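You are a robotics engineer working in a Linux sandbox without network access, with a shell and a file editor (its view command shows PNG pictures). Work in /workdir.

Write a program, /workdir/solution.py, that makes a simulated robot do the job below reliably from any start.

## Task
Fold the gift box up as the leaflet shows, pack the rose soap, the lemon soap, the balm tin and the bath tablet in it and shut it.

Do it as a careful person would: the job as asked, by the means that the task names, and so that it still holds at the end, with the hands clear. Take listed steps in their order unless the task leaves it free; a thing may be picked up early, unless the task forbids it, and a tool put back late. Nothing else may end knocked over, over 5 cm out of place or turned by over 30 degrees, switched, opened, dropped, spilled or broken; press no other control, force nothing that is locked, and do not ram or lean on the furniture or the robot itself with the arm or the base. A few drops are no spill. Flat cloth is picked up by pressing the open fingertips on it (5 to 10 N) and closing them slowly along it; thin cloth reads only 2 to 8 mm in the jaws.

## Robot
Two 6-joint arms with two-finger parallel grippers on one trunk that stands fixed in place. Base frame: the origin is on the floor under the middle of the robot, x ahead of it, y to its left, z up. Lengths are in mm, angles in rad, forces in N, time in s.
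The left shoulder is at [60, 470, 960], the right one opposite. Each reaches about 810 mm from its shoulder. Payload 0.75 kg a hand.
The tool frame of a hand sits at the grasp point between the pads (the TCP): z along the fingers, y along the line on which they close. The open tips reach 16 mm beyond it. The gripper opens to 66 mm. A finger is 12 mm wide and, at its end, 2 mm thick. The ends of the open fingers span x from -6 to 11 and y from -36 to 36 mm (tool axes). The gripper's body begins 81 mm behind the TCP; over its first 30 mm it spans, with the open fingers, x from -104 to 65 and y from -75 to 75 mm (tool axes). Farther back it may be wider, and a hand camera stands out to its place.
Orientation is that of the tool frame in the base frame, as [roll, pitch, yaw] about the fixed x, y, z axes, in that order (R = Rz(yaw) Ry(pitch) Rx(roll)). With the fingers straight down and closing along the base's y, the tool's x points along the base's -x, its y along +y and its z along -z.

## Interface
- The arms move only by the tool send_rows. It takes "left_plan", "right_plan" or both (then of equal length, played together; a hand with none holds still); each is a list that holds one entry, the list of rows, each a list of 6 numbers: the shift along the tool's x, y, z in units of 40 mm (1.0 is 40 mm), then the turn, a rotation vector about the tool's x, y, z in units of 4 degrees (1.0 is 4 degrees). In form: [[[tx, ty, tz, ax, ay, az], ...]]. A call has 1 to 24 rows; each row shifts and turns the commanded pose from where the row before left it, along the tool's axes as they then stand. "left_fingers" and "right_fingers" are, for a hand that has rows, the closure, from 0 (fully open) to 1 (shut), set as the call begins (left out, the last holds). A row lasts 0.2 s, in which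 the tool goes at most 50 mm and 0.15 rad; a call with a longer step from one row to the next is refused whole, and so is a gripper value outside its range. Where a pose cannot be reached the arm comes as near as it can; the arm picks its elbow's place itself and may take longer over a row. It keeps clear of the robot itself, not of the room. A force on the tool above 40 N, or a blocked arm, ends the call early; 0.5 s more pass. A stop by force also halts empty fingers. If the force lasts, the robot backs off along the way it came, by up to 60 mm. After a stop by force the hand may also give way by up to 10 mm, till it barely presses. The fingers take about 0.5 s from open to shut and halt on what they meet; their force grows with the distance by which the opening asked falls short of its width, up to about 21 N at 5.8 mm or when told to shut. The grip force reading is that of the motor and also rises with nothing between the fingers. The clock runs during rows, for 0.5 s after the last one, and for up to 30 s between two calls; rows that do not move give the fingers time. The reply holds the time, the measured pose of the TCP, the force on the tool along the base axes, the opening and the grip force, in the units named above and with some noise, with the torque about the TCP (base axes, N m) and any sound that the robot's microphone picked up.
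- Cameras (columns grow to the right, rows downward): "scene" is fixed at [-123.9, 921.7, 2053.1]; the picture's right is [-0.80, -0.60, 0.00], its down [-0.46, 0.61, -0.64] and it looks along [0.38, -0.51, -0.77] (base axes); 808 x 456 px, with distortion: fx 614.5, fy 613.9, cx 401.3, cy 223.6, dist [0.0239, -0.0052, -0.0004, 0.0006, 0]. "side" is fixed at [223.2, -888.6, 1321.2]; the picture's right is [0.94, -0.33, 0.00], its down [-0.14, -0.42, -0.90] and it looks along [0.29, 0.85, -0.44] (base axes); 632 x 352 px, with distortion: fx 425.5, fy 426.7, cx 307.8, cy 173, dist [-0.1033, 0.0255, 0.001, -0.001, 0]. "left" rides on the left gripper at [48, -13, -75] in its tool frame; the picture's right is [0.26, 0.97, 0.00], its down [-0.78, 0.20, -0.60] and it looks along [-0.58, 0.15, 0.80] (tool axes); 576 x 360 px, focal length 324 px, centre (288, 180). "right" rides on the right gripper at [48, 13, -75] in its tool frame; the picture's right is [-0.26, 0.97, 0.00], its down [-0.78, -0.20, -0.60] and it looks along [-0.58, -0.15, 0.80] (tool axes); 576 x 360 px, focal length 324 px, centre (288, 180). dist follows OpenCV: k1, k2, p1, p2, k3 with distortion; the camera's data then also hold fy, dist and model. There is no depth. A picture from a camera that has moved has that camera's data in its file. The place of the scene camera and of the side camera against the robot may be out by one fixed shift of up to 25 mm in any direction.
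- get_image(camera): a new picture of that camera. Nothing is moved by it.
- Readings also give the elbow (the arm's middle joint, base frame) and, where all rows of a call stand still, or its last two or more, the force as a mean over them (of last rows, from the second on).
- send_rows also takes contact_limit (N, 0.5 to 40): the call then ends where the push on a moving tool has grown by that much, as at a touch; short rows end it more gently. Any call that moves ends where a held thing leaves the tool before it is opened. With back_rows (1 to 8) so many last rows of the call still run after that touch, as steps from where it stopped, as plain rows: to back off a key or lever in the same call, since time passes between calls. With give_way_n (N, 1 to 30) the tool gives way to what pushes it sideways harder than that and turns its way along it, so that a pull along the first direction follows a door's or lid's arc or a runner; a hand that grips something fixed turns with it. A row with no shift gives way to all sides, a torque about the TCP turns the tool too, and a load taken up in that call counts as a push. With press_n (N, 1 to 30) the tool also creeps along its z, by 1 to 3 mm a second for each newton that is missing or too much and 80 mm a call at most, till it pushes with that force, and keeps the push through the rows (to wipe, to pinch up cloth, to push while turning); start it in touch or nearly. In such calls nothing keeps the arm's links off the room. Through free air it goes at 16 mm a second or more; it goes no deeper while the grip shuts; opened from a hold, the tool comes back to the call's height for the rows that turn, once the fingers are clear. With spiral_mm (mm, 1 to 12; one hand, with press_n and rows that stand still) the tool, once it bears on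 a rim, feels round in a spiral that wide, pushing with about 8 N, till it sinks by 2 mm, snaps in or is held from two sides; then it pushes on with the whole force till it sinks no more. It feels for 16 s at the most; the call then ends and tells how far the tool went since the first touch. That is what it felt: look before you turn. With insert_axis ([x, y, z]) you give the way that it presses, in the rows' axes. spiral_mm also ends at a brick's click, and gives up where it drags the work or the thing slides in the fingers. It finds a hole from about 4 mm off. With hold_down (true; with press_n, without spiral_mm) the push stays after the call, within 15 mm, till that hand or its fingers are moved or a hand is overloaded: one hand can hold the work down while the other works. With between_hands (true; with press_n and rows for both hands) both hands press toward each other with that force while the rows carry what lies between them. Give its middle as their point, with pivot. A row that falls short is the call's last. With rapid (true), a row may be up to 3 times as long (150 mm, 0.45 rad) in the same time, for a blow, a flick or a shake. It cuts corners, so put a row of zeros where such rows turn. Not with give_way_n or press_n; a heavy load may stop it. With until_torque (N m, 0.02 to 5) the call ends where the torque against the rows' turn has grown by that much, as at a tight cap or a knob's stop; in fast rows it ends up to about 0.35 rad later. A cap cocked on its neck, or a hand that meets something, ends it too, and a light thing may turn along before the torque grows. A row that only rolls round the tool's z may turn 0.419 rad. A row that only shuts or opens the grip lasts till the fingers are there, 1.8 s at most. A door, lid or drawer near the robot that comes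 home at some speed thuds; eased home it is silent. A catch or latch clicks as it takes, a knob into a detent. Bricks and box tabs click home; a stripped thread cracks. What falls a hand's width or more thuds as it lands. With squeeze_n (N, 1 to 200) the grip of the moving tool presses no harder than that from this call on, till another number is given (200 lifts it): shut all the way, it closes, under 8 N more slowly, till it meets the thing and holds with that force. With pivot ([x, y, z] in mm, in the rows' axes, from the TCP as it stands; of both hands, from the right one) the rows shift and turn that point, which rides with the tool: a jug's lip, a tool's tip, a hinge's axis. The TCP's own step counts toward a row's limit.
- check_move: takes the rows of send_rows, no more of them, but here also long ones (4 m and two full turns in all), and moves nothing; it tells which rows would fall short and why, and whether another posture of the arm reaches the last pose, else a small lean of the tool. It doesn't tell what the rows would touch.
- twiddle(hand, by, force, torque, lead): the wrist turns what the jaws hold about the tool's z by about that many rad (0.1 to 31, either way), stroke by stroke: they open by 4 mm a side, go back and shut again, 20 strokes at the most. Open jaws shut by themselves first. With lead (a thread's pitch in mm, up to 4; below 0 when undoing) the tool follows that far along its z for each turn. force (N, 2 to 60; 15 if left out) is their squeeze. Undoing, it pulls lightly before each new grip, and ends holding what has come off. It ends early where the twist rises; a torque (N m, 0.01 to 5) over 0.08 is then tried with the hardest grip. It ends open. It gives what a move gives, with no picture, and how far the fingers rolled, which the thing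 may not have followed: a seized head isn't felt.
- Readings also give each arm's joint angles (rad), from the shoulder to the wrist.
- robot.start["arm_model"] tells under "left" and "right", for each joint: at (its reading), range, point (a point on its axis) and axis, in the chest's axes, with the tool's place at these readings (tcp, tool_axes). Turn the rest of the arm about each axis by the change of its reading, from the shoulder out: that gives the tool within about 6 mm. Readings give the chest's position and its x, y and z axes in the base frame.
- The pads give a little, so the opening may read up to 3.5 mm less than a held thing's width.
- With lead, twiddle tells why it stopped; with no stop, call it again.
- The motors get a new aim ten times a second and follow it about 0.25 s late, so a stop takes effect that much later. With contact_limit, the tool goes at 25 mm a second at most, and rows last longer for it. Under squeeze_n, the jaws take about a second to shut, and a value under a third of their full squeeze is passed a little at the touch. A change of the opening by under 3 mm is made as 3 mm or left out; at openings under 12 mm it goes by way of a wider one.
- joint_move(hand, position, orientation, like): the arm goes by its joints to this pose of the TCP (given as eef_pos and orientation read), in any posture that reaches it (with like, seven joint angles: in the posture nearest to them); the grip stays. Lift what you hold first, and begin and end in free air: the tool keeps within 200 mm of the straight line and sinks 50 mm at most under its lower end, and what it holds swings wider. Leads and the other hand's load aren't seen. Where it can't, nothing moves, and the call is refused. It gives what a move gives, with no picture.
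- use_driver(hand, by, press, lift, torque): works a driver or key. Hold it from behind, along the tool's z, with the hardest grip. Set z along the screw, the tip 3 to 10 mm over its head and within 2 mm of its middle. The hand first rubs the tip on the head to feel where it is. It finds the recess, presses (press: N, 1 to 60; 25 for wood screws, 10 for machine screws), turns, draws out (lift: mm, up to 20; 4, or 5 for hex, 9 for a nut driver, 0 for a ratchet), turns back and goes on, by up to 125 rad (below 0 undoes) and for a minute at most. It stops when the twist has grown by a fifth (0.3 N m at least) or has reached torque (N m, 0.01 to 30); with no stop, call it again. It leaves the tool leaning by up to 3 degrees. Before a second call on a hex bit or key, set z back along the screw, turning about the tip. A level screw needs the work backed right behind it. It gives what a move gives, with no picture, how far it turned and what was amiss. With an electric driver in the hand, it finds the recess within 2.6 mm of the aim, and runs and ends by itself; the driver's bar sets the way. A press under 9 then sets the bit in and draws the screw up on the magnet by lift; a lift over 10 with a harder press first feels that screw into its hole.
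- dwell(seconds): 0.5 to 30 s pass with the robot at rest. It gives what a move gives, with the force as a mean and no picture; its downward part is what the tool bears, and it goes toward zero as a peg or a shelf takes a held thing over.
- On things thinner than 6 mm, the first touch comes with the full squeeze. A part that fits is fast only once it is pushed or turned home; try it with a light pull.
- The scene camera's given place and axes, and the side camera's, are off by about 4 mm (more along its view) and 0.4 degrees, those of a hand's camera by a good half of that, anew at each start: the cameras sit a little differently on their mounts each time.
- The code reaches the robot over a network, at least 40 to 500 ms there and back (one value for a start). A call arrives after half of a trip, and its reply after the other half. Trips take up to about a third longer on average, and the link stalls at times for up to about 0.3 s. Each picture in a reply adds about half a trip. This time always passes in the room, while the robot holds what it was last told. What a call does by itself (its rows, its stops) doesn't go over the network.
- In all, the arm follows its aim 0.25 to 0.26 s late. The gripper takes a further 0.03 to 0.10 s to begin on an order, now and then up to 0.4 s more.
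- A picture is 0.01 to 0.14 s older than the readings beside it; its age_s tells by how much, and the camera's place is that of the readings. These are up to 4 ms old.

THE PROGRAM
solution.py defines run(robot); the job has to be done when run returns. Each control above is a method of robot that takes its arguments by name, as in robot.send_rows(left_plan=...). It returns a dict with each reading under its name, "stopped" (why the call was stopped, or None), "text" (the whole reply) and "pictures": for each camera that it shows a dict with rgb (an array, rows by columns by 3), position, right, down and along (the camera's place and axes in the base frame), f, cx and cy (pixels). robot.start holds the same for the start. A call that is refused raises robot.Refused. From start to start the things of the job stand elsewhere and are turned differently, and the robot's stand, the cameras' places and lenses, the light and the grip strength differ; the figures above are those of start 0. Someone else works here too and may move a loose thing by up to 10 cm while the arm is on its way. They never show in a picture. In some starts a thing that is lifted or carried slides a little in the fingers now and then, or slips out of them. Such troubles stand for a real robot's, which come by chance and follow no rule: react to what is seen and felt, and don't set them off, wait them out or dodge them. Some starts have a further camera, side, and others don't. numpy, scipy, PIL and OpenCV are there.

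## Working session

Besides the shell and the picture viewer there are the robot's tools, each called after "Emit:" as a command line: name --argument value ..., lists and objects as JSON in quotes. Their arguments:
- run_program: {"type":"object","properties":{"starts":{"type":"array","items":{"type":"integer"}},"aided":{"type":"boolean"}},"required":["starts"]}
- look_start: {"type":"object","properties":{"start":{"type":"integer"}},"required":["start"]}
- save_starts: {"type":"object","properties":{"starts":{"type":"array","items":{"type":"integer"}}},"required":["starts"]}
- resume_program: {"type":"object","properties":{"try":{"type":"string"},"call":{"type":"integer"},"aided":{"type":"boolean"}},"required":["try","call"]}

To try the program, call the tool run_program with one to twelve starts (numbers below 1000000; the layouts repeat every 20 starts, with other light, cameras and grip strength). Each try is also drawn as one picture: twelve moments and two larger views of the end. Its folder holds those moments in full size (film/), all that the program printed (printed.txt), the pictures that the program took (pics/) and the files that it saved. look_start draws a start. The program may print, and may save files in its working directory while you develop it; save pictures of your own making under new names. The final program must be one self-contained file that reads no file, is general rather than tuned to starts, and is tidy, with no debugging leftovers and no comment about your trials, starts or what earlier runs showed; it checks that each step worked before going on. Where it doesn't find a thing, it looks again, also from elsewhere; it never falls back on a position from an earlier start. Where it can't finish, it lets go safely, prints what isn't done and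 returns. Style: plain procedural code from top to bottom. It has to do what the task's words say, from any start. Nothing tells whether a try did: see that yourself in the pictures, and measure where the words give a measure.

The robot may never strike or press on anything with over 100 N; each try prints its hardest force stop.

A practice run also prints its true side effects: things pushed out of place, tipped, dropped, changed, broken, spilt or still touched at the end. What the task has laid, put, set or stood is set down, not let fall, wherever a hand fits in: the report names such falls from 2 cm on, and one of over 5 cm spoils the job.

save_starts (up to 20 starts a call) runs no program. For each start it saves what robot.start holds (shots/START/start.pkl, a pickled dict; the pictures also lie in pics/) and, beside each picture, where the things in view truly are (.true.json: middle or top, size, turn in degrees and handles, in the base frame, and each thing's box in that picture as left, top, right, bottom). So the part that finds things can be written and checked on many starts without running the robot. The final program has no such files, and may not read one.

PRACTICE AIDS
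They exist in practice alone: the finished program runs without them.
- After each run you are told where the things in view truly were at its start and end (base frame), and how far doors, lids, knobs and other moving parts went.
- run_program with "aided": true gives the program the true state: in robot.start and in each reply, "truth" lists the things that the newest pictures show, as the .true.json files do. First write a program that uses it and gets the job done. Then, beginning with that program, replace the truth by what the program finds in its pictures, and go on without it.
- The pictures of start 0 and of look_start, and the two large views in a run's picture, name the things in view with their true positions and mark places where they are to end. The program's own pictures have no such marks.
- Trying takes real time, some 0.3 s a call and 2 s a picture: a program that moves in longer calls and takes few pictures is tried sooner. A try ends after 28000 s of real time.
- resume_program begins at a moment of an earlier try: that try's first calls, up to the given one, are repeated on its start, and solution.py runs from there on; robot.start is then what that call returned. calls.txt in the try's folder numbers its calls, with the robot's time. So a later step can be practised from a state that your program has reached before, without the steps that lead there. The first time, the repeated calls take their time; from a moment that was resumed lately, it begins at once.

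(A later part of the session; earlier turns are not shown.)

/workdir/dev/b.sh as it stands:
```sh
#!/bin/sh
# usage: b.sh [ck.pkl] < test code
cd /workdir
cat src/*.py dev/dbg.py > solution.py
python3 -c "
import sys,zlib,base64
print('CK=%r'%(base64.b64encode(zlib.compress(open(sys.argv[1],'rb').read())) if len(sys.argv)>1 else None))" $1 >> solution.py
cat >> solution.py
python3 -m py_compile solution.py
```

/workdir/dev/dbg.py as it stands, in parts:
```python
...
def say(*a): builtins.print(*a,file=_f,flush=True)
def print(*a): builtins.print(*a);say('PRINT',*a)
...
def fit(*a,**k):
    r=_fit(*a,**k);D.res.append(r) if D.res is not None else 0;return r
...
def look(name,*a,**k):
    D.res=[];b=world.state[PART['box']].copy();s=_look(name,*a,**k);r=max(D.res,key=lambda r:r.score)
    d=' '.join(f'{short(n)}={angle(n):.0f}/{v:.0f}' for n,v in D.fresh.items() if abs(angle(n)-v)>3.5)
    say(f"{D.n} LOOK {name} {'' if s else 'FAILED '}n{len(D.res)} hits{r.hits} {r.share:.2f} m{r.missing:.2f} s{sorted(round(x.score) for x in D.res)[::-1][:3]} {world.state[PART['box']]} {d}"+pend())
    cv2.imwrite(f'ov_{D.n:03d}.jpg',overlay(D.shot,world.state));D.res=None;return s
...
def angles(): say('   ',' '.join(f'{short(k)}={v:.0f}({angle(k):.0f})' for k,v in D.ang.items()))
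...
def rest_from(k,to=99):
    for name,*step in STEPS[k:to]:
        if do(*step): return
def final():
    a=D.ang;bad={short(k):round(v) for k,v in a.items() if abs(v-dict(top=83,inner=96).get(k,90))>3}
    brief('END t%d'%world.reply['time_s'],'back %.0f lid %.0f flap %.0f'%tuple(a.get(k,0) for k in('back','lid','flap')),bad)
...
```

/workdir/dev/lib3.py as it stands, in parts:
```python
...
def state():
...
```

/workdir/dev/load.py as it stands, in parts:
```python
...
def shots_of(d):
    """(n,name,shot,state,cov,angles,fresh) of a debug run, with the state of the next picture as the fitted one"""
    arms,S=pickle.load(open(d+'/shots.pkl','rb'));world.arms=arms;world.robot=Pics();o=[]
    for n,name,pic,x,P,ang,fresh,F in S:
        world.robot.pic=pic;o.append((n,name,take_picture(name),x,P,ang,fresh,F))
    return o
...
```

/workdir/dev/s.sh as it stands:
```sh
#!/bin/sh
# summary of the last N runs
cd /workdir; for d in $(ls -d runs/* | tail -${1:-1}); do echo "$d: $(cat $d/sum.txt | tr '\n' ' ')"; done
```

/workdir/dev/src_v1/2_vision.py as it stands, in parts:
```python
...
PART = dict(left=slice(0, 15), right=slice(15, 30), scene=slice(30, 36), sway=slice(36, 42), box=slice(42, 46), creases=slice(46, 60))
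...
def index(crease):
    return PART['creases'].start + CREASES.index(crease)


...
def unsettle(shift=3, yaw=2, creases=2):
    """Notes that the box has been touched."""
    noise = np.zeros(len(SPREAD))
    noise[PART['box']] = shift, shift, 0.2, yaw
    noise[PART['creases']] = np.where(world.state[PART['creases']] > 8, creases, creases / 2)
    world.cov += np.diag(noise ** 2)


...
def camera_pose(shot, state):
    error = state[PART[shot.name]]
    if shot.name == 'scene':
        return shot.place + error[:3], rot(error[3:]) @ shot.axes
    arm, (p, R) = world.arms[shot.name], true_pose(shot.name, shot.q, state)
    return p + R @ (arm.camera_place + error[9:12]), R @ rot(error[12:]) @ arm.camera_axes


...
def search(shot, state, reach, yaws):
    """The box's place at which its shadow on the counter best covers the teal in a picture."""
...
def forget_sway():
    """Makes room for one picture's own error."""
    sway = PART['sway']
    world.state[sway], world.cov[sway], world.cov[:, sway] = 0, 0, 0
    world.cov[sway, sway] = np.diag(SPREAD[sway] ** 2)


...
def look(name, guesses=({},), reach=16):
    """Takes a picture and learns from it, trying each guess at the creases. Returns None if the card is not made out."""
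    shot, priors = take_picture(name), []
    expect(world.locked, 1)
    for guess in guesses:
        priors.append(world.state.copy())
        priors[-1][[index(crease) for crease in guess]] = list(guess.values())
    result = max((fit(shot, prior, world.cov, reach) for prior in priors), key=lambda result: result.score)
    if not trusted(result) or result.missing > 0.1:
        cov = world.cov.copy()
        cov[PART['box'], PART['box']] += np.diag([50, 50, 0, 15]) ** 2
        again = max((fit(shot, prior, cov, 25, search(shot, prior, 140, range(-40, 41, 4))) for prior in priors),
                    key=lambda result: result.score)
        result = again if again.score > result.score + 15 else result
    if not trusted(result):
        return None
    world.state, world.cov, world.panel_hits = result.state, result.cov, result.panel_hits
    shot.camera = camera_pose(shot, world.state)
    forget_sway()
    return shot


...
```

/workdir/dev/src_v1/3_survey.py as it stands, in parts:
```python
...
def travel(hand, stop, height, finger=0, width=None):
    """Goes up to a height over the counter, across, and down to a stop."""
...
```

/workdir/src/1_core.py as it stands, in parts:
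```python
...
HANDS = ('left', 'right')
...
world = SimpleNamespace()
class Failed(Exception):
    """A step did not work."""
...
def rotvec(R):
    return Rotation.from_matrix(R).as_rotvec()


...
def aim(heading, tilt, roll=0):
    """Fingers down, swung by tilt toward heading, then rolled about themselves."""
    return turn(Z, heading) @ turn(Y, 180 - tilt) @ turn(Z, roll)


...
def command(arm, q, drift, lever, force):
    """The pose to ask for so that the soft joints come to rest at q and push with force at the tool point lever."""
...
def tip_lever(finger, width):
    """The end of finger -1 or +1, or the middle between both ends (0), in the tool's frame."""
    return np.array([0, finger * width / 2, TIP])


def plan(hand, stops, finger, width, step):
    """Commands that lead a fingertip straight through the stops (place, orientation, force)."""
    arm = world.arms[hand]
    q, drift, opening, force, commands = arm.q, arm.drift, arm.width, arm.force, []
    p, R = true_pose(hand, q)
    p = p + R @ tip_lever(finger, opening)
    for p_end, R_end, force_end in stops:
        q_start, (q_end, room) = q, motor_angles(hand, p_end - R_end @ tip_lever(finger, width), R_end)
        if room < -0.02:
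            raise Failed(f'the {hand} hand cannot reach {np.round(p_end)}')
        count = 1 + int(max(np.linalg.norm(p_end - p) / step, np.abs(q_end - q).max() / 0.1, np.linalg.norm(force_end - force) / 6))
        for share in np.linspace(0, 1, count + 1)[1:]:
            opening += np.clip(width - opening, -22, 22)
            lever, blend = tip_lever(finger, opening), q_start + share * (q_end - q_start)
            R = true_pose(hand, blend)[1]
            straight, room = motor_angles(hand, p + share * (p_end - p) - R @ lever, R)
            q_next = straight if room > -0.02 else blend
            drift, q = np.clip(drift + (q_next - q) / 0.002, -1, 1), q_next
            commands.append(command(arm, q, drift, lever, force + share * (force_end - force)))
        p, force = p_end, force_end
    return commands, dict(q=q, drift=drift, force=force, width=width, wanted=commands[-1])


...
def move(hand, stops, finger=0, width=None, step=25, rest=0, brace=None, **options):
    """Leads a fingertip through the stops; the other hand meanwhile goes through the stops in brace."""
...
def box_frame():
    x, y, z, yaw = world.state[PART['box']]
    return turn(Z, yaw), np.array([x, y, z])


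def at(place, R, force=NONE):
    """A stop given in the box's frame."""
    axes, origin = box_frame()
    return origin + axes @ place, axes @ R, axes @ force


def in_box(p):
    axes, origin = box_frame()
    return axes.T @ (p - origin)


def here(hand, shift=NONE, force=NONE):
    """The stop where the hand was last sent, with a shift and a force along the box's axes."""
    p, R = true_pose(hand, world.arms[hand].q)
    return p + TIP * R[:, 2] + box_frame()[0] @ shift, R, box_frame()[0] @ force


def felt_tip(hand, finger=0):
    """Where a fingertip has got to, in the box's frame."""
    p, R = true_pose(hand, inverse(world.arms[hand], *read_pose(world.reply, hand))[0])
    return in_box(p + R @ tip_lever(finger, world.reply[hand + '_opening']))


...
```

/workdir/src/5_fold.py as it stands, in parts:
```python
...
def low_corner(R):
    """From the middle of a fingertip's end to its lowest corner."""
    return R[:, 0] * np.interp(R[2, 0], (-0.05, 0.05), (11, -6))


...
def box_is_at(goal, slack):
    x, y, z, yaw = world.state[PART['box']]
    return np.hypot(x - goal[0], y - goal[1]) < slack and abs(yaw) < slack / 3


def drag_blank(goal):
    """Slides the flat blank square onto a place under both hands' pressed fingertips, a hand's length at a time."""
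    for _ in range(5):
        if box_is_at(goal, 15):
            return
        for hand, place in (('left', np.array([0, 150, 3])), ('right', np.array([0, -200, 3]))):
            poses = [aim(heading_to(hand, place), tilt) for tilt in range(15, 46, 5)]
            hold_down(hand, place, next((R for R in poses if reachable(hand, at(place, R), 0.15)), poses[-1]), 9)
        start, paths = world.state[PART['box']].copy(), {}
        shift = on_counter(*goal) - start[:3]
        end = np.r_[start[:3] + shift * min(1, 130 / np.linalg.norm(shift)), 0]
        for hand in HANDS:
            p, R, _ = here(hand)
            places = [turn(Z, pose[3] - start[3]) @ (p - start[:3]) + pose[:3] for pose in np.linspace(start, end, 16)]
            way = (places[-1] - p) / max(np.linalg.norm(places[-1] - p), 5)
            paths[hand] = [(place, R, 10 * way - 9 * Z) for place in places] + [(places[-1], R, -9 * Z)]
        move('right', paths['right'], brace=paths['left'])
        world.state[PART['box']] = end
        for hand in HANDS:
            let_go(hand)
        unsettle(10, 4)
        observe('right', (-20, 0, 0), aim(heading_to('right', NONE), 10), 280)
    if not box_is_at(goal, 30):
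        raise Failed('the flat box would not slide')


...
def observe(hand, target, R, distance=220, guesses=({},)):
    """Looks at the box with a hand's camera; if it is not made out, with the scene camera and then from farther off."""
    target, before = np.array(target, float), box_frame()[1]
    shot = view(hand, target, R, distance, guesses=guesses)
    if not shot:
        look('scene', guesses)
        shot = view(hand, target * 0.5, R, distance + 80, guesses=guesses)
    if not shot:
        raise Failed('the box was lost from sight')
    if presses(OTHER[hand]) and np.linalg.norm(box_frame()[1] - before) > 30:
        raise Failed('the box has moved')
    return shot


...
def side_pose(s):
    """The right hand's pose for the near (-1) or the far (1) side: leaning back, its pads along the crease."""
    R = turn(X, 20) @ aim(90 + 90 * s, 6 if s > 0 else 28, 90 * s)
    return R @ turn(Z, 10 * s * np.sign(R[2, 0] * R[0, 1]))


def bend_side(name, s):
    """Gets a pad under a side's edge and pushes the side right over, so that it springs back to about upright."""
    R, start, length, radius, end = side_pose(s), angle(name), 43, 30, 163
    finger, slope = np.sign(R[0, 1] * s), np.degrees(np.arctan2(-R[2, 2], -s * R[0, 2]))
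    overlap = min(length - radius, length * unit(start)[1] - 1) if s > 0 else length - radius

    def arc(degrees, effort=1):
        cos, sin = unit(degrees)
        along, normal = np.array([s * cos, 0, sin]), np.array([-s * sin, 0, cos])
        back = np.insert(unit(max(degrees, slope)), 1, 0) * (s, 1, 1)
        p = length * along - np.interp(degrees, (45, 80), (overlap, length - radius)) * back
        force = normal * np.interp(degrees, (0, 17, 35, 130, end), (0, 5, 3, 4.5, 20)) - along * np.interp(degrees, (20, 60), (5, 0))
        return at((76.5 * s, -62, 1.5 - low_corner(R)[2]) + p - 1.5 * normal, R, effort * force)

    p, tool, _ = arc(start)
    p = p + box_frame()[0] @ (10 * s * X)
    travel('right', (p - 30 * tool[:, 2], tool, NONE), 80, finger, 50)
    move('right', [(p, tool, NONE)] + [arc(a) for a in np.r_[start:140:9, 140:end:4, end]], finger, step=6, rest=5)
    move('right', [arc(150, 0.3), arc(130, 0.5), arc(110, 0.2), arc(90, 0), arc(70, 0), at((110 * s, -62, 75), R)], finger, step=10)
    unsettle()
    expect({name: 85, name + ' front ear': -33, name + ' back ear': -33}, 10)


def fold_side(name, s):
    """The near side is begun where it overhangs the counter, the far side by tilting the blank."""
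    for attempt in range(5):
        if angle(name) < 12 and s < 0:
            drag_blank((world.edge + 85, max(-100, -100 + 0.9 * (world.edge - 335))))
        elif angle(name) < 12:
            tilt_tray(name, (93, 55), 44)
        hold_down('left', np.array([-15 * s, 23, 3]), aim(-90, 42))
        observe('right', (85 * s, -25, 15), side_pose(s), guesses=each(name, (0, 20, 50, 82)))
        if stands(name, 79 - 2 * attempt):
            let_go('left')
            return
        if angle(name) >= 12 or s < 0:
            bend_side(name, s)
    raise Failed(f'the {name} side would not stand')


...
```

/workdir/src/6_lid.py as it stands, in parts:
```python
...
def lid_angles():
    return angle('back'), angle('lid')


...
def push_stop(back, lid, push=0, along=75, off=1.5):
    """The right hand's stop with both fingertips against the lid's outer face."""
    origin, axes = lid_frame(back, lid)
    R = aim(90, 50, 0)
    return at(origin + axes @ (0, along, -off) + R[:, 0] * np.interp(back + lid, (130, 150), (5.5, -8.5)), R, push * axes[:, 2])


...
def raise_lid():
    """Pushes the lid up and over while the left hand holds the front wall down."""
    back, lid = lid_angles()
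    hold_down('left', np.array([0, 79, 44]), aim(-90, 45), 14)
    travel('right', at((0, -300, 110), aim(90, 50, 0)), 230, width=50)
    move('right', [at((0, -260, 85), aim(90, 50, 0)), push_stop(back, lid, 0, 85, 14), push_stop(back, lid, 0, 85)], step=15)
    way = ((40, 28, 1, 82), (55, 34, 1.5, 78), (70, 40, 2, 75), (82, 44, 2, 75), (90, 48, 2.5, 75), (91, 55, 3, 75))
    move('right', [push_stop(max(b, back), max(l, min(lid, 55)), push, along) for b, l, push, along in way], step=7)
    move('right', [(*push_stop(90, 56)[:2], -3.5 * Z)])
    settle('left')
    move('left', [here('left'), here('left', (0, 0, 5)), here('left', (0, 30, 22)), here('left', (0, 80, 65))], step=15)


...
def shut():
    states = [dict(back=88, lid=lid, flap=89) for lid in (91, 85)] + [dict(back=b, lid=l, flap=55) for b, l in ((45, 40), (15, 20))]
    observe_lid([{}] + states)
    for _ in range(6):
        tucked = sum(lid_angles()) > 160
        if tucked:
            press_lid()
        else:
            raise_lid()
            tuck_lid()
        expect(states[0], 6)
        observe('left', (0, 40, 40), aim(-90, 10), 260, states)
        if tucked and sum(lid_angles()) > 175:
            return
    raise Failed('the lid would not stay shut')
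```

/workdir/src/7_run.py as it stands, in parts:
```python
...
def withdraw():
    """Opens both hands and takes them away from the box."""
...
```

Emit:
resume_program --try "094_start4" --call 67 --aided true

```text
start 4: the program ran to its end; ended at 155 s after 18 calls; force stops 0; side effects: none; picture: runs/097_start4/film.png
truly, at the start (base frame, mm): gift box middle [335.0, -254.0, 839.0], turned -169.0 degrees; rose soap middle [393.0, 54.0, 847.0], turned -87.0 degrees; gift box inside top [335.0, -255.0, 841.0], turned -169.0 degrees; lemon soap middle [304.0, -17.0, 847.0], turned -83.0 degrees; balm tin middle [404.0, -11.0, 847.0], turned 5.0 degrees; bath tablet middle [320.0, 83.0, 847.0], turned -5.0 degrees; gift box inner wall middle [307.0, -104.0, 839.0], turned to 0.0 degrees (shut 90.0, open 0.0); gift box front wall middle [316.0, -152.0, 839.0], turned to -0.0 degrees (shut 90.0, open 0.0); gift box wall top middle [311.0, -128.0, 839.0], turned to 0.0 degrees (shut 90.0, open 0.0); gift box right front ear middle [219.0, -168.0, 839.0], turned to -0.0 degrees (shut 90.0, open 0.0); gift box right side middle [238.0, -272.0, 839.0], turned to 0.0 degrees (shut 90.0, open 0.0); gift box left front ear middle [412.0, -132.0, 839.0], turned to -0.0 degrees (shut 90.0, open 0.0); UV steriliser start button middle [493.0, 150.0, 868.0], slid to -0.0 (shut 0.0, open 2.0); gift box left side middle [431.0, -236.0, 839.0], turned to 0.0 degrees (shut 90.0, open 0.0); gift box back wall middle [354.0, -355.0, 839.0], turned to -0.0 degrees (shut 90.0, open 0.0); gift box right back ear middle [258.0, -373.0, 839.0], turned to 0.0 degrees (shut 90.0, open 0.0)
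truly, at the end (base frame, mm): gift box middle [335.0, -254.0, 839.0], turned -169.0 degrees; rose soap middle [379.0, 289.0, 847.0], turned -90.0 degrees; gift box inside top [335.0, -255.0, 841.0], turned -169.0 degrees; lemon soap middle [249.0, 287.0, 847.0], turned -89.0 degrees; balm tin middle [314.0, 289.0, 847.0], turned -12.0 degrees; bath tablet middle [443.0, 290.0, 847.0], turned -7.0 degrees; gift box right lid wing middle [286.0, -471.0, 839.0], turned to 0.0 degrees (shut 90.0, open 0.0); gift box right back ear middle [258.0, -373.0, 839.0], turned to 0.0 degrees (shut 90.0, open 0.0); gift box lid middle [372.0, -452.0, 839.0], turned to 0.0 degrees (shut 90.0, open 0.0); gift box back wall middle [354.0, -355.0, 839.0], turned to -0.0 degrees (shut 90.0, open 0.0); gift box lid flap middle [389.0, -543.0, 839.0], turned to 0.0 degrees (shut 90.0, open 0.0); gift box right side middle [238.0, -272.0, 839.0], turned to 0.0 degrees (shut 90.0, open 0.0); gift box left lid wing middle [460.0, -438.0, 839.0], turned to 0.0 degrees (shut 90.0, open 0.0); gift box left back ear middle [450.0, -336.0, 839.0], turned to 0.0 degrees (shut 90.0, open 0.0); wax pot's bail middle [525.0, -580.0, 899.0], turned to -0.0 degrees (shut 0.0, open 180.0); gift box left side middle [431.0, -236.0, 839.0], turned to 0.0 degrees (shut 90.0, open 0.0)
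truly, parts that move: gift box inner wall turns from 90 (shut) to 0 (open) degrees: 0 at the start, 0 to 0 on the way, 0 at the end; gift box front wall turns from 90 (shut) to 0 (open) degrees: -0 at the start, -0 to -0 on the way, -0 at the end; gift box wall top turns from 90 (shut) to 0 (open) degrees: 0 at the start, 0 to 0 on the way, 0 at the end; gift box right front ear turns from 90 (shut) to 0 (open) degrees: -0 at the start, -0 to -0 on the way, -0 at the end; gift box right side turns from 90 (shut) to 0 (open) degrees: 0 at the start, 0 to 0 on the way, 0 at the end; gift box left front ear turns from 90 (shut) to 0 (open) degrees: -0 at the start, -0 to -0 on the way, -0 at the end; UV steriliser start button slides from 0 (shut) to 2 (open) mm: -0 at the start, -0 to -0 on the way, -0 at the end; gift box left side turns from 90 (shut) to 0 (open) degrees: 0 at the start, 0 to 0 on the way, 0 at the end
```

```bash
cd /workdir; d=$(ls -d runs/* | tail -1); echo $d; cat $d/out.txt | cut -c1-200
```

```text
runs/097_start4
68 grip r 50->50.0 box(335,-254 y11 t0)
50 pose -14 1.0 right hand would fall short: row 10, 11, 12, 13, 14, 15, 16, 17, 18, 19, 20, 21, 22, 23 (row 10: the arm would meet the robot's body; short by 5.0 mm 
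50 pose 0 1.0 every row is in reach
50 pose 14 1.0 every row is in reach
50 pose 30 1.0 every row is in reach
50 t15 -14 1.0 right hand would fall short: row 10, 11, 12, 13, 14, 15, 16, 17, 18, 19, 20, 21, 22, 23 (row 10: the arm would meet the robot's body; short by 5.0 mm 
50 t15 0 1.0 every row is in reach
50 t15 14 1.0 every row is in reach
50 t15 30 1.0 every row is in reach
77 grip r 20->20.1
20 pose -14 1.0 right hand would fall short: row 10, 11, 12, 13, 14, 15, 16, 17, 18, 19, 20, 21, 22, 23 (row 10: the arm would meet the robot's body; short by 5.0 mm 
20 pose 0 1.0 every row is in reach
20 pose 14 1.0 every row is in reach
20 pose 30 1.0 every row is in reach
20 t15 -14 1.0 right hand would fall short: row 10, 11, 12, 13, 14, 15, 16, 17, 18, 19, 20, 21, 22, 23 (row 10: the arm would meet the robot's body; short by 5.0 mm 
20 t15 0 1.0 every row is in reach
20 t15 14 1.0 every row is in reach
20 t15 30 1.0 every row is in reach
```

```bash
cd /workdir; sh dev/b.sh runs/094_start4/ck_2.pkl <<'E'
def test(robot):
    import re
    world.state[PART['box']]=292,-100,838,0
    arm=world.arms['right'];R=side_pose(-1);say('low',low_corner(R))
    for x in (150,165,172,176,180,184,188,192):
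            finger=np.sign(-R[0,1])
            cs=plan('right',[at((x-292,-62,6),R)],finger,50,1000)[0][-1:]
            p,Rc=cs[0];p0,R0=arm.sent
            rows=[[*(R0.T@(p-p0)/40),*(np.degrees(rotvec(R0.T@Rc))/4)]]+[[*(Rc.T@(-1.5*Z)/40),0,0,0]]*22
            r=robot.check_move(right_plan=[[[float(v) for v in row] for row in rows]]);D.pend=''
            m=re.search(r'row (\d+)',r['text']);k=int(m.group(1)) if m else 99
            say(x,'z limit',6-1.5*(k-2),'cmd tip',p+Rc@tip_lever(finger,50)-1.5*(k-2)*Z)
E
```

```text
(no output)
```

Emit:
resume_program --try "094_start4" --call 67 --aided true

```text
start 4: the program ran to its end; ended at 150 s after 8 calls; force stops 0; side effects: none; picture: runs/098_start4/film.png
truly, at the start (base frame, mm): gift box middle [335.0, -254.0, 839.0], turned -169.0 degrees; rose soap middle [393.0, 54.0, 847.0], turned -87.0 degrees; gift box inside top [335.0, -255.0, 841.0], turned -169.0 degrees; lemon soap middle [304.0, -17.0, 847.0], turned -83.0 degrees; balm tin middle [404.0, -11.0, 847.0], turned 5.0 degrees; bath tablet middle [320.0, 83.0, 847.0], turned -5.0 degrees; gift box inner wall middle [307.0, -104.0, 839.0], turned to 0.0 degrees (shut 90.0, open 0.0); gift box front wall middle [316.0, -152.0, 839.0], turned to -0.0 degrees (shut 90.0, open 0.0); gift box wall top middle [311.0, -128.0, 839.0], turned to 0.0 degrees (shut 90.0, open 0.0); gift box right front ear middle [219.0, -168.0, 839.0], turned to -0.0 degrees (shut 90.0, open 0.0); gift box right side middle [238.0, -272.0, 839.0], turned to 0.0 degrees (shut 90.0, open 0.0); gift box left front ear middle [412.0, -132.0, 839.0], turned to -0.0 degrees (shut 90.0, open 0.0); UV steriliser start button middle [493.0, 150.0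, 868.0], slid to -0.0 (shut 0.0, open 2.0); gift box left side middle [431.0, -236.0, 839.0], turned to 0.0 degrees (shut 90.0, open 0.0); gift box back wall middle [354.0, -355.0, 839.0], turned to -0.0 degrees (shut 90.0, open 0.0); gift box right back ear middle [258.0, -373.0, 839.0], turned to 0.0 degrees (shut 90.0, open 0.0)
truly, at the end (base frame, mm): gift box middle [335.0, -254.0, 839.0], turned -169.0 degrees; rose soap middle [379.0, 289.0, 847.0], turned -90.0 degrees; gift box inside top [335.0, -255.0, 841.0], turned -169.0 degrees; lemon soap middle [249.0, 287.0, 847.0], turned -89.0 degrees; balm tin middle [314.0, 289.0, 847.0], turned -12.0 degrees; bath tablet middle [443.0, 290.0, 847.0], turned -7.0 degrees; gift box right lid wing middle [286.0, -471.0, 839.0], turned to 0.0 degrees (shut 90.0, open 0.0); gift box right back ear middle [258.0, -373.0, 839.0], turned to 0.0 degrees (shut 90.0, open 0.0); gift box lid middle [372.0, -452.0, 839.0], turned to 0.0 degrees (shut 90.0, open 0.0); gift box back wall middle [354.0, -355.0, 839.0], turned to -0.0 degrees (shut 90.0, open 0.0); gift box lid flap middle [389.0, -543.0, 839.0], turned to 0.0 degrees (shut 90.0, open 0.0); gift box right side middle [238.0, -272.0, 839.0], turned to 0.0 degrees (shut 90.0, open 0.0); gift box left lid wing middle [460.0, -438.0, 839.0], turned to 0.0 degrees (shut 90.0, open 0.0); gift box left back ear middle [450.0, -336.0, 839.0], turned to 0.0 degrees (shut 90.0, open 0.0); wax pot's bail middle [525.0, -580.0, 899.0], turned to -0.0 degrees (shut 0.0, open 180.0); gift box left side middle [431.0, -236.0, 839.0], turned to 0.0 degrees (shut 90.0, open 0.0)
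truly, parts that move: gift box inner wall turns from 90 (shut) to 0 (open) degrees: 0 at the start, 0 to 0 on the way, 0 at the end; gift box front wall turns from 90 (shut) to 0 (open) degrees: -0 at the start, -0 to -0 on the way, -0 at the end; gift box wall top turns from 90 (shut) to 0 (open) degrees: 0 at the start, 0 to 0 on the way, 0 at the end; gift box right front ear turns from 90 (shut) to 0 (open) degrees: -0 at the start, -0 to -0 on the way, -0 at the end; gift box right side turns from 90 (shut) to 0 (open) degrees: 0 at the start, 0 to 0 on the way, 0 at the end; gift box left front ear turns from 90 (shut) to 0 (open) degrees: -0 at the start, -0 to -0 on the way, -0 at the end; UV steriliser start button slides from 0 (shut) to 2 (open) mm: -0 at the start, -0 to -0 on the way, -0 at the end; gift box left side turns from 90 (shut) to 0 (open) degrees: 0 at the start, 0 to 0 on the way, 0 at the end
```

```bash
cd /workdir; d=$(ls -d runs/* | tail -1); echo $d; cat $d/out.txt | cut -c1-200
```

```text
runs/098_start4
low [  1.7 -10.5  -2.9]
150 z limit 3.0 cmd tip [ 159.5 -159.4  842.1]
165 z limit 3.0 cmd tip [ 174.5 -159.8  842. ]
172 z limit 3.0 cmd tip [ 181.4 -159.9  842. ]
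176 z limit 1.5 cmd tip [ 185.4 -160.   840.5]
180 z limit -3.0 cmd tip [ 189.4 -160.1  836. ]
184 z limit -4.5 cmd tip [ 193.3 -160.2  834.4]
188 z limit -7.5 cmd tip [ 197.3 -160.3  831.4]
192 z limit -10.5 cmd tip [ 201.4 -160.1  828.6]
```

```bash
cd /workdir; python3 - <<'E'
p='src/1_core.py';s=open(p).read()
s=s.replace('''def plan(hand, stops''','''def above_stand(p, R, width):
    """Raises a commanded pose where a fingertip would dip toward the robot's own stand."""
    tips = [p + R @ tip_lever(finger, width) for finger in (-1, 1)]
    return p + max(0, *(841 - 0.75 * max(x - 176, 0) - z for x, _, z in tips)) * Z, R


def plan(hand, stops''')
s=s.replace("commands.append(command(arm, q, drift, lever, force + share * (force_end - force)))","commands.append(above_stand(*command(arm, q, drift, lever, force + share * (force_end - force)), opening))")
open(p,'w').write(s)
p='src/5_fold.py';s=open(p).read()
s=s.replace('''    x, y, z, yaw = world.state[PART['box']]
    return np.hypot(x - goal[0], y - goal[1]) < slack and abs(yaw) < slack / 3''','''    x, y, _, yaw = world.state[PART['box']]
    return np.all(np.abs(np.subtract((x, y), goal)) < slack) and abs(yaw) < np.max(slack) / 3''')
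s=s.replace("if box_is_at(goal, 15):","if box_is_at(goal, (8, 15)):")
s=s.replace("drag_blank((world.edge + 85, max(-100, -100 + 0.9 * (world.edge - 335))))","drag_blank((max(world.edge + 85, 306), max(-100, -100 + 0.9 * (world.edge - 335))))")
s=s.replace("(10 * s * X)","(8 * s * X)")
open(p,'w').write(s)
E
sh dev/b.sh runs/094_start4/ck_2.pkl <<'E'
def test(robot):
    D.tries=1;rest_from(2,12);withdraw();final()
E
sed -n '/^def visible_rim/,/^def trusted/p' src/2_vision.py
```

```text
def visible_rim(shot, state):
    """The rim points that should show: panel, place on the blank, pixel, outward normal there, and kind.

    The kind is 0 for a plain outline, 1 where the cut shows beside the face, and 2 where only the cut shows.
    """
    (Rs, ts), camera = panel_frames(state), camera_pose(shot, state)
    R, t, eye = Rs[RIM_PANEL], ts[RIM_PANEL], camera[0]
    out = np.einsum('nij,nj->ni', R, RIM_NORMAL)
    view = eye - np.einsum('nij,nj->ni', R, RIM_POINT) - t
    distance = np.linalg.norm(view, axis=1)
    facing = np.sum(view * R[:, :, 2], 1) / distance
    edge_on = np.abs(facing) < 0.14
    flat = RIM_POINT + np.outer(np.sign(facing) * ~edge_on, HALF_CARD * Z)
    points = np.einsum('nij,nj->ni', R, flat) + t
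    pixels = project(shot, camera, points)
    along = project(shot, camera, points + np.cross(R[:, :, 2], out)) - pixels
    normal = along[:, ::-1] * (1, -1) / (np.linalg.norm(along, axis=1)[:, None] + 1e-9)
    gain = np.sum((project(shot, camera, points + out) - pixels) * normal, 1)
    beside = np.clip(2 / (np.abs(gain) + 1e-6), 0.8, 8)[:, None] * out
    cut = RIM_CUT & (np.sum(view * out, 1) * 2 * HALF_CARD * shot.focal[0] / distance ** 2 > 1.5)
    behind, clear = first_hit(Rs, ts, eye, points + beside), 1 - 1.5 / distance
    shown = (pixels > 5).all(1) & (pixels < shot.size - 6).all(1) & ((points - eye) @ camera[1][:, 2] > 30) & (behind > clear)
    shown &= np.where(edge_on, cut, (first_hit(Rs, ts, eye, points - beside) > clear) & (np.isinf(behind) | cut))
    return RIM_PANEL[shown], flat[shown], pixels[shown], (normal * np.sign(gain)[:, None])[shown], (cut * (1 + edge_on))[shown]


def match_rim(shot, pixels, normal, kind, reach):
    """How far along each normal the teal ends or the cut's tan band lies, and whether it does."""
    offsets = np.arange(-reach - 5, reach + 5.01, 0.5)
    path = pixels[:, None] + offsets[:, None] * normal[:, None]
    teal, light, tan, offsets = sample(shot.teal, path), sample(shot.light, path), sample(shot.tan, path), offsets[10:-10]

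    def off(profile, half_pixels):
        return profile[:, 10 + half_pixels:10 + half_pixels + len(offsets)]

    inside, level = (off(teal, -6) + off(teal, -3)) / 2, (off(light, -6) + off(light, -3)) / 2 + 8
    good = (inside > 0.2 * level) & (off(teal, 3) < 0.55 * inside) & (level > 28)
    good &= np.where(kind[:, None] > 0, off(light, 3) > 0.2 * level, off(light, 6) > 0.5 * level)
    band = np.minimum(off(tan, -1), off(tan, 1)) - np.maximum(np.maximum(off(tan, -10), off(tan, 10)), 0)
    score = np.where(kind[:, None] == 2, band * (off(light, 0) > 35), good * (off(teal, -2) - off(teal, 2)) / level).clip(0)
    best = np.argmax(score * (1 - 0.5 * (offsets / (reach + 1)) ** 2), 1)
    near = np.clip(best[:, None] + np.arange(-2, 3), 0, len(offsets) - 1)
    weight = np.take_along_axis(score, near, 1) ** 2 + 1e-9
    return np.sum(weight * offsets[near], 1) / weight.sum(1), score.max(1) > 0.07


def jacobian(function, state, parts):
    value = function(state)
    J = np.zeros((len(value), len(state)))
    for i in np.concatenate([np.arange(len(state))[PART[part]] for part in parts]):
        nudged = state.copy()
        nudged[i] += 1e-3 * SPREAD[i]
        J[:, i] = (function(nudged) - value) / (1e-3 * SPREAD[i])
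    return value, J


def silhouette(shot, state):
    (Rs, ts), camera = panel_frames(state), camera_pose(shot, state)
    mask = np.zeros(shot.light.shape, np.uint8)
    for outline, R, t in zip(OUTLINES, Rs, ts):
        cv2.fillPoly(mask, [np.round(project(shot, camera, outline @ R[:, :2].T + t)).astype(np.int32)], 1)
    return mask


def fit(shot, prior, cov, reach, state=None):
    """Pulls the model onto the card's edges in a picture, from reach pixels away."""
    state, prior_weight = (prior if state is None else state).copy(), np.linalg.inv(cov)
    result = SimpleNamespace(hits=0, share=0, missing=1, score=-np.inf)
    for reach in [*np.geomspace(reach, 3, 2 + int(2.2 * np.log(reach / 3))).round(), 3]:
        panel, flat, pixels, normal, kind = visible_rim(shot, state)
        if len(panel) < 10:
            return result
        offset, found = match_rim(shot, pixels, normal, kind, reach)
        goal = pixels + offset[:, None] * normal

        def misses(state):
            Rs, ts = panel_frames(state)
            points = np.einsum('nij,nj->ni', Rs[panel], flat) + ts[panel]
            return np.sum((project(shot, camera_pose(shot, state), points) - goal) * normal, 1)

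        miss, J = jacobian(misses, state, (shot.name, 'sway', 'box', 'creases'))
        scale, change = max(0.8, reach / 5), np.zeros(len(state))
        for _ in range(5):
            weight = found / (scale ** 2 + (miss + J @ change) ** 2) / 6
            information = J.T @ (weight[:, None] * J) + prior_weight
            change = -np.linalg.solve(information, J.T @ (weight * miss) + prior_weight @ (state - prior))
        state += change
    hit = found & (np.abs(miss + J @ change) < 1.5)
    drawn = silhouette(shot, state)
    missing = np.sum(cv2.erode(drawn, np.ones((7, 7))) * (shot.card < 0))
    extra = np.sum((1 - cv2.dilate(drawn, np.ones((7, 7)))) * (shot.card > 0))
    unhidden = np.sum(sample(shot.rgb.max(2), pixels[None] - 3 * normal)[0] > 30).clip(1)
    belied = np.sum(~hit & (np.abs(sample(shot.card, pixels[None] - 3 * normal) + sample(shot.card, pixels[None] + 4 * normal))[0] > 1.5))
    return SimpleNamespace(state=state, cov=np.linalg.inv(information), hits=hit.sum(), share=hit.sum() / unhidden,
                           missing=missing / max(drawn.sum(), 1), score=hit.sum() - belied / 2 - (missing + extra) / 60,
                           panel_hits=dict(zip(PANELS, np.bincount(panel[hit], minlength=len(PANELS)))))


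def counter_grid(middle, reach, cell):
    """Points on the counter's plane round a place: rows along x, columns along y."""
    steps = np.arange(-reach, reach + 1, cell)
    return middle + np.stack(np.meshgrid(steps, steps, [0], indexing='ij'), -1)[:, :, 0]


def search(shot, state, reach, yaws):
    """The box's place at which its shadow on the counter best covers the teal in a picture."""
    camera, cell = camera_pose(shot, state), 4
    middle = state[PART['box']][:3]
    seen = sample(shot.card, project(shot, camera, counter_grid(middle, reach + 400, cell)))
    best = (-np.inf, state)
    for yaw in yaws:
        turned = state.copy()
        turned[PART['box']] += 0, 0, 0, yaw
        mask = np.zeros((201, 201), np.float32)
        for outline, R, t in zip(OUTLINES, *panel_frames(turned)):
            rays = outline @ R[:, :2].T + t - camera[0]
            shadow = camera[0] + rays * ((middle[2] - camera[0][2]) / np.minimum(rays[:, 2:], -20))
            cv2.fillPoly(mask, [np.round((shadow - middle)[:, 1::-1] / cell + 100).astype(np.int32)], 1)
        _, score, _, (column, row) = cv2.minMaxLoc(cv2.matchTemplate(seen, mask, cv2.TM_CCORR))
        turned[PART['box']] += row * cell - reach, column * cell - reach, 0, 0
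        best = max(best, (score, turned), key=lambda entry: entry[0])
    return best[1]


def forget_sway():
    """Makes room for one picture's own error."""
    sway = PART['sway']
    world.state[sway], world.cov[sway], world.cov[:, sway] = 0, 0, 0
    world.cov[sway, sway] = np.diag(SPREAD[sway] ** 2)


def trusted(result):
```

Emit:
resume_program --try "094_start4" --call 67 --aided true

```text
start 4: the program ran to its end; ended at 954 s after 325 calls; force stops 0; side effects: none; picture: runs/099_start4/film.png
truly, at the start (base frame, mm): gift box middle [335.0, -254.0, 839.0], turned -169.0 degrees; rose soap middle [393.0, 54.0, 847.0], turned -87.0 degrees; gift box inside top [335.0, -255.0, 841.0], turned -169.0 degrees; lemon soap middle [304.0, -17.0, 847.0], turned -83.0 degrees; balm tin middle [404.0, -11.0, 847.0], turned 5.0 degrees; bath tablet middle [320.0, 83.0, 847.0], turned -5.0 degrees; gift box inner wall middle [307.0, -104.0, 839.0], turned to 0.0 degrees (shut 90.0, open 0.0); gift box front wall middle [316.0, -152.0, 839.0], turned to -0.0 degrees (shut 90.0, open 0.0); gift box wall top middle [311.0, -128.0, 839.0], turned to 0.0 degrees (shut 90.0, open 0.0); gift box right front ear middle [219.0, -168.0, 839.0], turned to -0.0 degrees (shut 90.0, open 0.0); gift box right side middle [238.0, -272.0, 839.0], turned to 0.0 degrees (shut 90.0, open 0.0); gift box left front ear middle [412.0, -132.0, 839.0], turned to -0.0 degrees (shut 90.0, open 0.0); UV steriliser start button middle [493.0, 150.0, 868.0], slid to -0.0 (shut 0.0, open 2.0); gift box left side middle [431.0, -236.0, 839.0], turned to 0.0 degrees (shut 90.0, open 0.0); gift box back wall middle [354.0, -355.0, 839.0], turned to -0.0 degrees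 (shut 90.0, open 0.0); gift box right back ear middle [258.0, -373.0, 839.0], turned to 0.0 degrees (shut 90.0, open 0.0)
truly, at the end (base frame, mm): gift box middle [343.0, 38.0, 839.0], turned -179.0 degrees; rose soap middle [373.0, 8.0, 850.0], turned -89.0 degrees; gift box inside top [343.0, 37.0, 841.0], turned -179.0 degrees; lemon soap middle [314.0, 5.0, 850.0], turned -89.0 degrees; balm tin middle [310.0, 65.0, 850.0], turned -10.0 degrees; bath tablet middle [372.0, 66.0, 850.0], turned -7.0 degrees; gift box lid flap middle [347.0, -209.0, 959.0], turned to 51.1 degrees (shut 90.0, open 0.0); gift box right lid wing middle [275.0, -140.0, 912.0], turned to 94.1 degrees (shut 90.0, open 0.0); wax pot's bail middle [525.0, -580.0, 899.0], turned to -0.0 degrees (shut 0.0, open 180.0); gift box lid middle [346.0, -146.0, 897.0], turned to 18.9 degrees (shut 90.0, open 0.0); gift box left lid wing middle [417.0, -138.0, 912.0], turned to 93.3 degrees (shut 90.0, open 0.0); gift box wall top middle [342.0, 117.0, 883.0], turned to 83.1 degrees (shut 90.0, open 0.0); gift box right front ear middle [293.0, 116.0, 862.0], turned to 89.5 degrees (shut 90.0, open 0.0); spectacles middle [580.0, -450.0, 848.0], turned -90.0 degrees; gift box front wall middle [342.0, 120.0, 861.0], turned to 89.3 degrees (shut 90.0, open 0.0); UV steriliser lid middle [550.0, 220.0, 905.0], turned to -0.0 degrees (shut 0.0, open 105.0)
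truly, parts that move: gift box inner wall turns from 90 (shut) to 0 (open) degrees: 0 at the start, 0 to 106.6 on the way, 95.8 at the end; gift box front wall turns from 90 (shut) to 0 (open) degrees: -0 at the start, -0 to 91.9 on the way, 89.3 at the end; gift box wall top turns from 90 (shut) to 0 (open) degrees: 0 at the start, 0 to 120.7 on the way, 83.1 at the end; gift box right front ear turns from 90 (shut) to 0 (open) degrees: -0 at the start, -68.6 to 165.7 on the way, 89.5 at the end; gift box right side turns from 90 (shut) to 0 (open) degrees: 0 at the start, 0 to 157.7 on the way, 88.6 at the end; gift box left front ear turns from 90 (shut) to 0 (open) degrees: -0 at the start, -73.8 to 167.5 on the way, 89.5 at the end; UV steriliser start button slides from 0 (shut) to 2 (open) mm: -0 at the start, -0 to -0 on the way, -0 at the end; gift box left side turns from 90 (shut) to 0 (open) degrees: 0 at the start, 0 to 159.6 on the way, 88.6 at the end
```

```bash
cd /workdir; sh dev/s.sh 1; d=$(ls -d runs/* | tail -1); sed -n '/^-- bend_side near/,/^## 2@/p' $d/out.txt | cut -c1-200
```

```text
runs/099_start4: 2@100:S 3@134:tS 4@165:EE 5@205:EE 6@260:tRO 7@284:LB 8@305:TC 9@327:TC 10@339:F 11@388:pppp END t953 back 18 lid 20 flap 51 {'back': 18, 'fbe': 86, 'flap': 51, 'lid': 20, 'nw': 94, 'fw': 93} 
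-- bend_side near -1
96 r[-48 -62 15] e[2 -1 2] o49 box(318,-114 y2 t0) near=94 nbe=-64 near=158 nfe=-69
97 r[-110 -62 75] e[0 0 0] o50 nbe=-32 near=84 nfe=-33
99 LOOK right n4 hits252 0.92 m0.02 s[157, 152, -128] [ 315.2 -114.4  838.     2.7] 
100 l[10 18 78] e[0 -3 2] o50
## 2@100:S
```

```bash
cd /workdir; python3 - <<'E'
p='src/2_vision.py';s=open(p).read()
s=s.replace("result = SimpleNamespace(hits=0, share=0, missing=1, score=-np.inf)","result = SimpleNamespace(hits=0, share=0, misfit=1, score=-np.inf)")
s=s.replace("""    extra = np.sum((1 - cv2.dilate(drawn, np.ones((7, 7)))) * (shot.card > 0))
""","""    outside = 1 - cv2.dilate(drawn, np.ones((7, 7)))
    border = outside * cv2.dilate(drawn, np.ones((21, 21)))
    extra, spill = np.sum(outside * (shot.card > 0)), np.sum(border * (shot.card > 0)) / max(np.sum(border * (shot.card != 0)), 1)
""")
s=s.replace("missing=missing / max(drawn.sum(), 1), score=hit.sum() - belied / 2 - (missing + extra) / 60,","misfit=max(missing / max(drawn.sum(), 1), spill), score=hit.sum() - belied / 2 - (missing + extra) / 60,")
s=s.replace("result.missing > 0.1","result.misfit > 0.1")
s=s.replace("    shot.camera = camera_pose(shot, world.state)\n    forget_sway()","    shot.camera, shot.misfit = camera_pose(shot, world.state), result.misfit\n    forget_sway()")
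open(p,'w').write(s)
p='dev/dbg.py';s=open(p).read()
s=s.replace("r.missing","r.misfit")
open(p,'w').write(s)
E
cat dev/load.py; sed -n '/^def take_picture/,/^def sample/p' src/2_vision.py | head -40; grep -n "missing" src/*.py | cut -c1-120
```

```text
import sys;sys.path.insert(0,'/workdir/dev');from off import *
def shots_of(d):
    """(n,name,shot,state,cov,angles,fresh) of a debug run, with the state of the next picture as the fitted one"""
    arms,S=pickle.load(open(d+'/shots.pkl','rb'));world.arms=arms;world.robot=Pics();o=[]
    for n,name,pic,x,P,ang,fresh,F in S:
        world.robot.pic=pic;o.append((n,name,take_picture(name),x,P,ang,fresh,F))
    return o
def old_cal(s):
    st=start(s%20);L=pickle.load(open(f'/workdir/runs/075_start{s}/log.pkl','rb'));st=dict(L[0][1],pictures={h:dict(json.load(open(glob.glob(f'/workdir/runs/075_start{s}/pics/*{h}.json')[0]))) for h in HANDS})
    for h in HANDS:
        x=[x for x in L if x[0]=='pic' and x[1]==h][0];st['pictures'][h]=x[2];st.update({k:v for k,v in x[3].items() if k.startswith(h)})
    setup(st);b=L[0][2];world.state[42:46]=*b['centre'][:2],838,b['yaw']%360-180;world.cov[42:46,42:46]=np.eye(4)*.2;shots=[]
    for h in HANDS:
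        for k,x in enumerate([x for x in L if x[0]=='pic' and x[1]==h]):
            world.robot.pic=x[2];sh=look(h,reach=60 if k==0 else 25 if k<3 else 8)
            if sh: shots.append(sh)
    for sh in shots: sh.camera=camera_pose(sh,world.state)
    return shots,world.state.copy()
def take_picture(name):
    picture = world.robot.get_image(camera=name)['pictures'][name]
    rgb = cv2.GaussianBlur(np.asarray(picture['rgb'], np.float32), (0, 0), 0.7)
    red, green, blue = cv2.split(rgb)
    shot = SimpleNamespace(name=name, rgb=rgb, light=green, place=np.array(picture['position'], float), axes=picture_axes(picture),
                           teal=(green + blue) / 2 - red - 1.5 * np.maximum(np.abs(green - blue) - 0.15 * green, 0),
                           focal=np.array([picture['f'], picture.get('fy', picture['f'])]), dist=picture.get('dist', [0] * 5),
                           centre=np.array([picture['cx'], picture['cy']]) - 0.5, size=np.array(green.shape[::-1]))
    shot.tan = (red - blue) / (green + 20)
    shot.card = np.where((shot.teal > 0.2 * (green + 8)) & (green > 25), 1, np.where(rgb.min(2) > 90, -1, 0)).astype(np.float32)
    if name in HANDS:
        arm = world.arms[name]
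        R = shot.axes @ arm.camera_axes.T
        shot.q = inverse(arm, shot.place - R @ arm.camera_place, R)[0]
    return shot


def camera_pose(shot, state):
    error = state[PART[shot.name]]
    if shot.name == 'scene':
        return shot.place + error[:3], rot(error[3:]) @ shot.axes
    arm, (p, R) = world.arms[shot.name], true_pose(shot.name, shot.q, state)
    return p + R @ (arm.camera_place + error[9:12]), R @ rot(error[12:]) @ arm.camera_axes


def project(shot, camera, points):
    local = (points - camera[0]) @ camera[1]
    x, y = np.moveaxis(local[..., :2] / np.maximum(local[..., 2:], 5), -1, 0)
    k1, k2, p1, p2, k3 = shot.dist
    r = np.minimum(x * x + y * y, 1.5)
    scale = 1 + k1 * r + k2 * r ** 2 + k3 * r ** 3
    return np.stack([x * scale + 2 * p1 * x * y + p2 * (r + 2 * x * x),
                     y * scale + 2 * p2 * x * y + p1 * (r + 2 * y * y)], -1) * shot.focal + shot.centre


def sample(image, pixels):
src/2_vision.py:263:    missing = np.sum(cv2.erode(drawn, np.ones((7, 7))) * (shot.card < 0))
src/2_vision.py:270:                           misfit=max(missing / max(drawn.sum(), 1), spill), score=hit.sum() - belie
src/4_things.py:68:    missing = list(names)
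src/4_things.py:76:        for name in list(missing):
src/4_things.py:80:                missing.remove(name)
src/4_things.py:81:        if not missing:
src/4_things.py:83:    raise Failed(f'the {missing[0]} was not found')
```

```bash
cd /workdir; cat > /tmp/t3.py <<'E'
import sys;sys.path.insert(0,'/workdir/dev');from load import *
import re
for d in sys.argv[1:]:
    looks={int(m) for m in re.findall(r'^(\d+) LOOK',open(d+'/out.txt').read(),re.M)};o=[]
    for n,name,sh,x,P,ang,fresh,F in shots_of(d):
        if n in looks and n>30:
            y=x.copy()
            if not (d.endswith('094_start11') and n>400):
                for k,v in ang.items(): y[index(k)]=v
            r=fit(sh,y,P,16);o.append(f'{n}{name[0]}:{r.misfit:.2f}')
    print(d,*o)
E
python3 /tmp/t3.py runs/094_start11 runs/093_start0
```

```text
runs/094_start11 56r:0.02 61r:0.01 67r:0.02 77r:0.02 82r:0.03 95r:0.03 101r:0.36 114r:0.02 120r:0.02 126r:0.00 138r:0.00 140r:0.00 152r:0.00 162r:0.01 166l:0.00 178l:0.00 180l:0.00 192l:0.00 198r:0.01 211l:0.01 218l:0.01 241l:0.01 247r:0.00 257r:0.00 267r:0.01 269r:0.02 278r:0.00 288r:0.00 290r:0.33 299r:0.05 310r:0.05 312r:0.26 323r:0.12 333l:0.00 335l:0.01 346l:0.03 355l:0.06 365l:0.07 374l:0.08 377r:0.06 403l:0.32 408l:0.33
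runs/093_start0 67r:0.00 78r:0.00 83r:0.01 89r:0.03 99r:0.04 104r:0.04 117r:0.00 123r:0.00 129r:0.00 141r:0.00 143r:0.00 155r:0.00 165r:0.03 169l:0.00 181l:0.00 183l:0.00 195l:0.00 201r:0.04 214l:0.02 221l:0.02 244l:0.02 250r:0.00 260r:0.00 269r:0.01 271r:0.01 280r:0.01 290r:0.00 292r:0.16 301r:0.03 311r:0.09 313r:0.26 324r:0.13 334l:0.00 336l:0.01 345l:0.01 355l:0.04 374l:0.04 383l:0.07 386r:0.09 411l:0.06 416l:0.06
```

```bash
cd /workdir; python3 - <<'E'
p='src/2_vision.py';s=open(p).read()
s=s.replace("result.misfit > 0.1:","result.misfit > 0.14:")
s=s.replace("search(shot, prior, 140, range(-40, 41, 4))","search(shot, prior, 140 if name in HANDS else 320, range(-40, 41, 4))")
open(p,'w').write(s)
p='src/5_fold.py';s=open(p).read()
s=s.replace("""    if not shot:
        look('scene', guesses)
""","""    if not shot or shot.misfit > 0.25:
        unsettle(10, 5, 8)
        look('scene', guesses)
""")
open(p,'w').write(s)
p='src/6_lid.py';s=open(p).read()
s=s.replace("""    travel('right', at((0, -300, 110), aim(90, 50, 0)), 230, width=50)
    move('right', [at((0, -260, 85), aim(90, 50, 0)), push_stop(back, lid, 0, 85, 14), push_stop(back, lid, 0, 85)], step=15)
""","""    travel('right', push_stop(back, lid, 0, 205, 30), 230, width=50)
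    move('right', [push_stop(back, lid, 0, along, off) for along, off in ((150, 28), (85, 14), (85, 1.5))], step=12)
    if np.linalg.norm(felt_tip('right') - in_box(here('right')[0])) > 22:
        raise Failed('the hand did not get under the lid')
""")
s=s.replace("""        observe('left', (0, 40, 40), aim(-90, 10), 260, states)
        if tucked and sum(lid_angles()) > 175:""","""        shot = observe('left', (0, 40, 40), aim(-90, 10), 260, states)
        if tucked and sum(lid_angles()) > 175 and shot.misfit < 0.18:""")
open(p,'w').write(s)
E
grep -n "def unsettle" -A16 src/2_vision.py; grep -n "def stands" -A6 src/2_vision.py; sh dev/b.sh runs/094_start11/ck_12.pkl <<'E'
def test(robot):
    D.tries=1;angles();rest_from(12);withdraw();final()
E
```

```text
126:def unsettle(shift=3, yaw=2, creases=2):
127-    """Notes that the box has been touched."""
128-    noise = np.zeros(len(SPREAD))
129-    noise[PART['box']] = shift, shift, 0.2, yaw
130-    noise[PART['creases']] = np.where(world.state[PART['creases']] > 8, creases, creases / 2)
131-    world.cov += np.diag(noise ** 2)
132-
133-
134-def take_picture(name):
135-    picture = world.robot.get_image(camera=name)['pictures'][name]
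136-    rgb = cv2.GaussianBlur(np.asarray(picture['rgb'], np.float32), (0, 0), 0.7)
137-    red, green, blue = cv2.split(rgb)
138-    shot = SimpleNamespace(name=name, rgb=rgb, light=green, place=np.array(picture['position'], float), axes=picture_axes(picture),
139-                           teal=(green + blue) / 2 - red - 1.5 * np.maximum(np.abs(green - blue) - 0.15 * green, 0),
140-                           focal=np.array([picture['f'], picture.get('fy', picture['f'])]), dist=picture.get('dist', [0] * 5),
141-                           centre=np.array([picture['cx'], picture['cy']]) - 0.5, size=np.array(green.shape[::-1]))
142-    shot.tan = (red - blue) / (green + 20)
113:def stands(crease, least):
114-    """Whether the last picture showed this panel folded that far."""
115-    return angle(crease) > least and world.panel_hits[crease] > 5
116-
117-
118-def expect(angles, spread=8):
119-    """Notes that creases should now stand at about these angles."""
```

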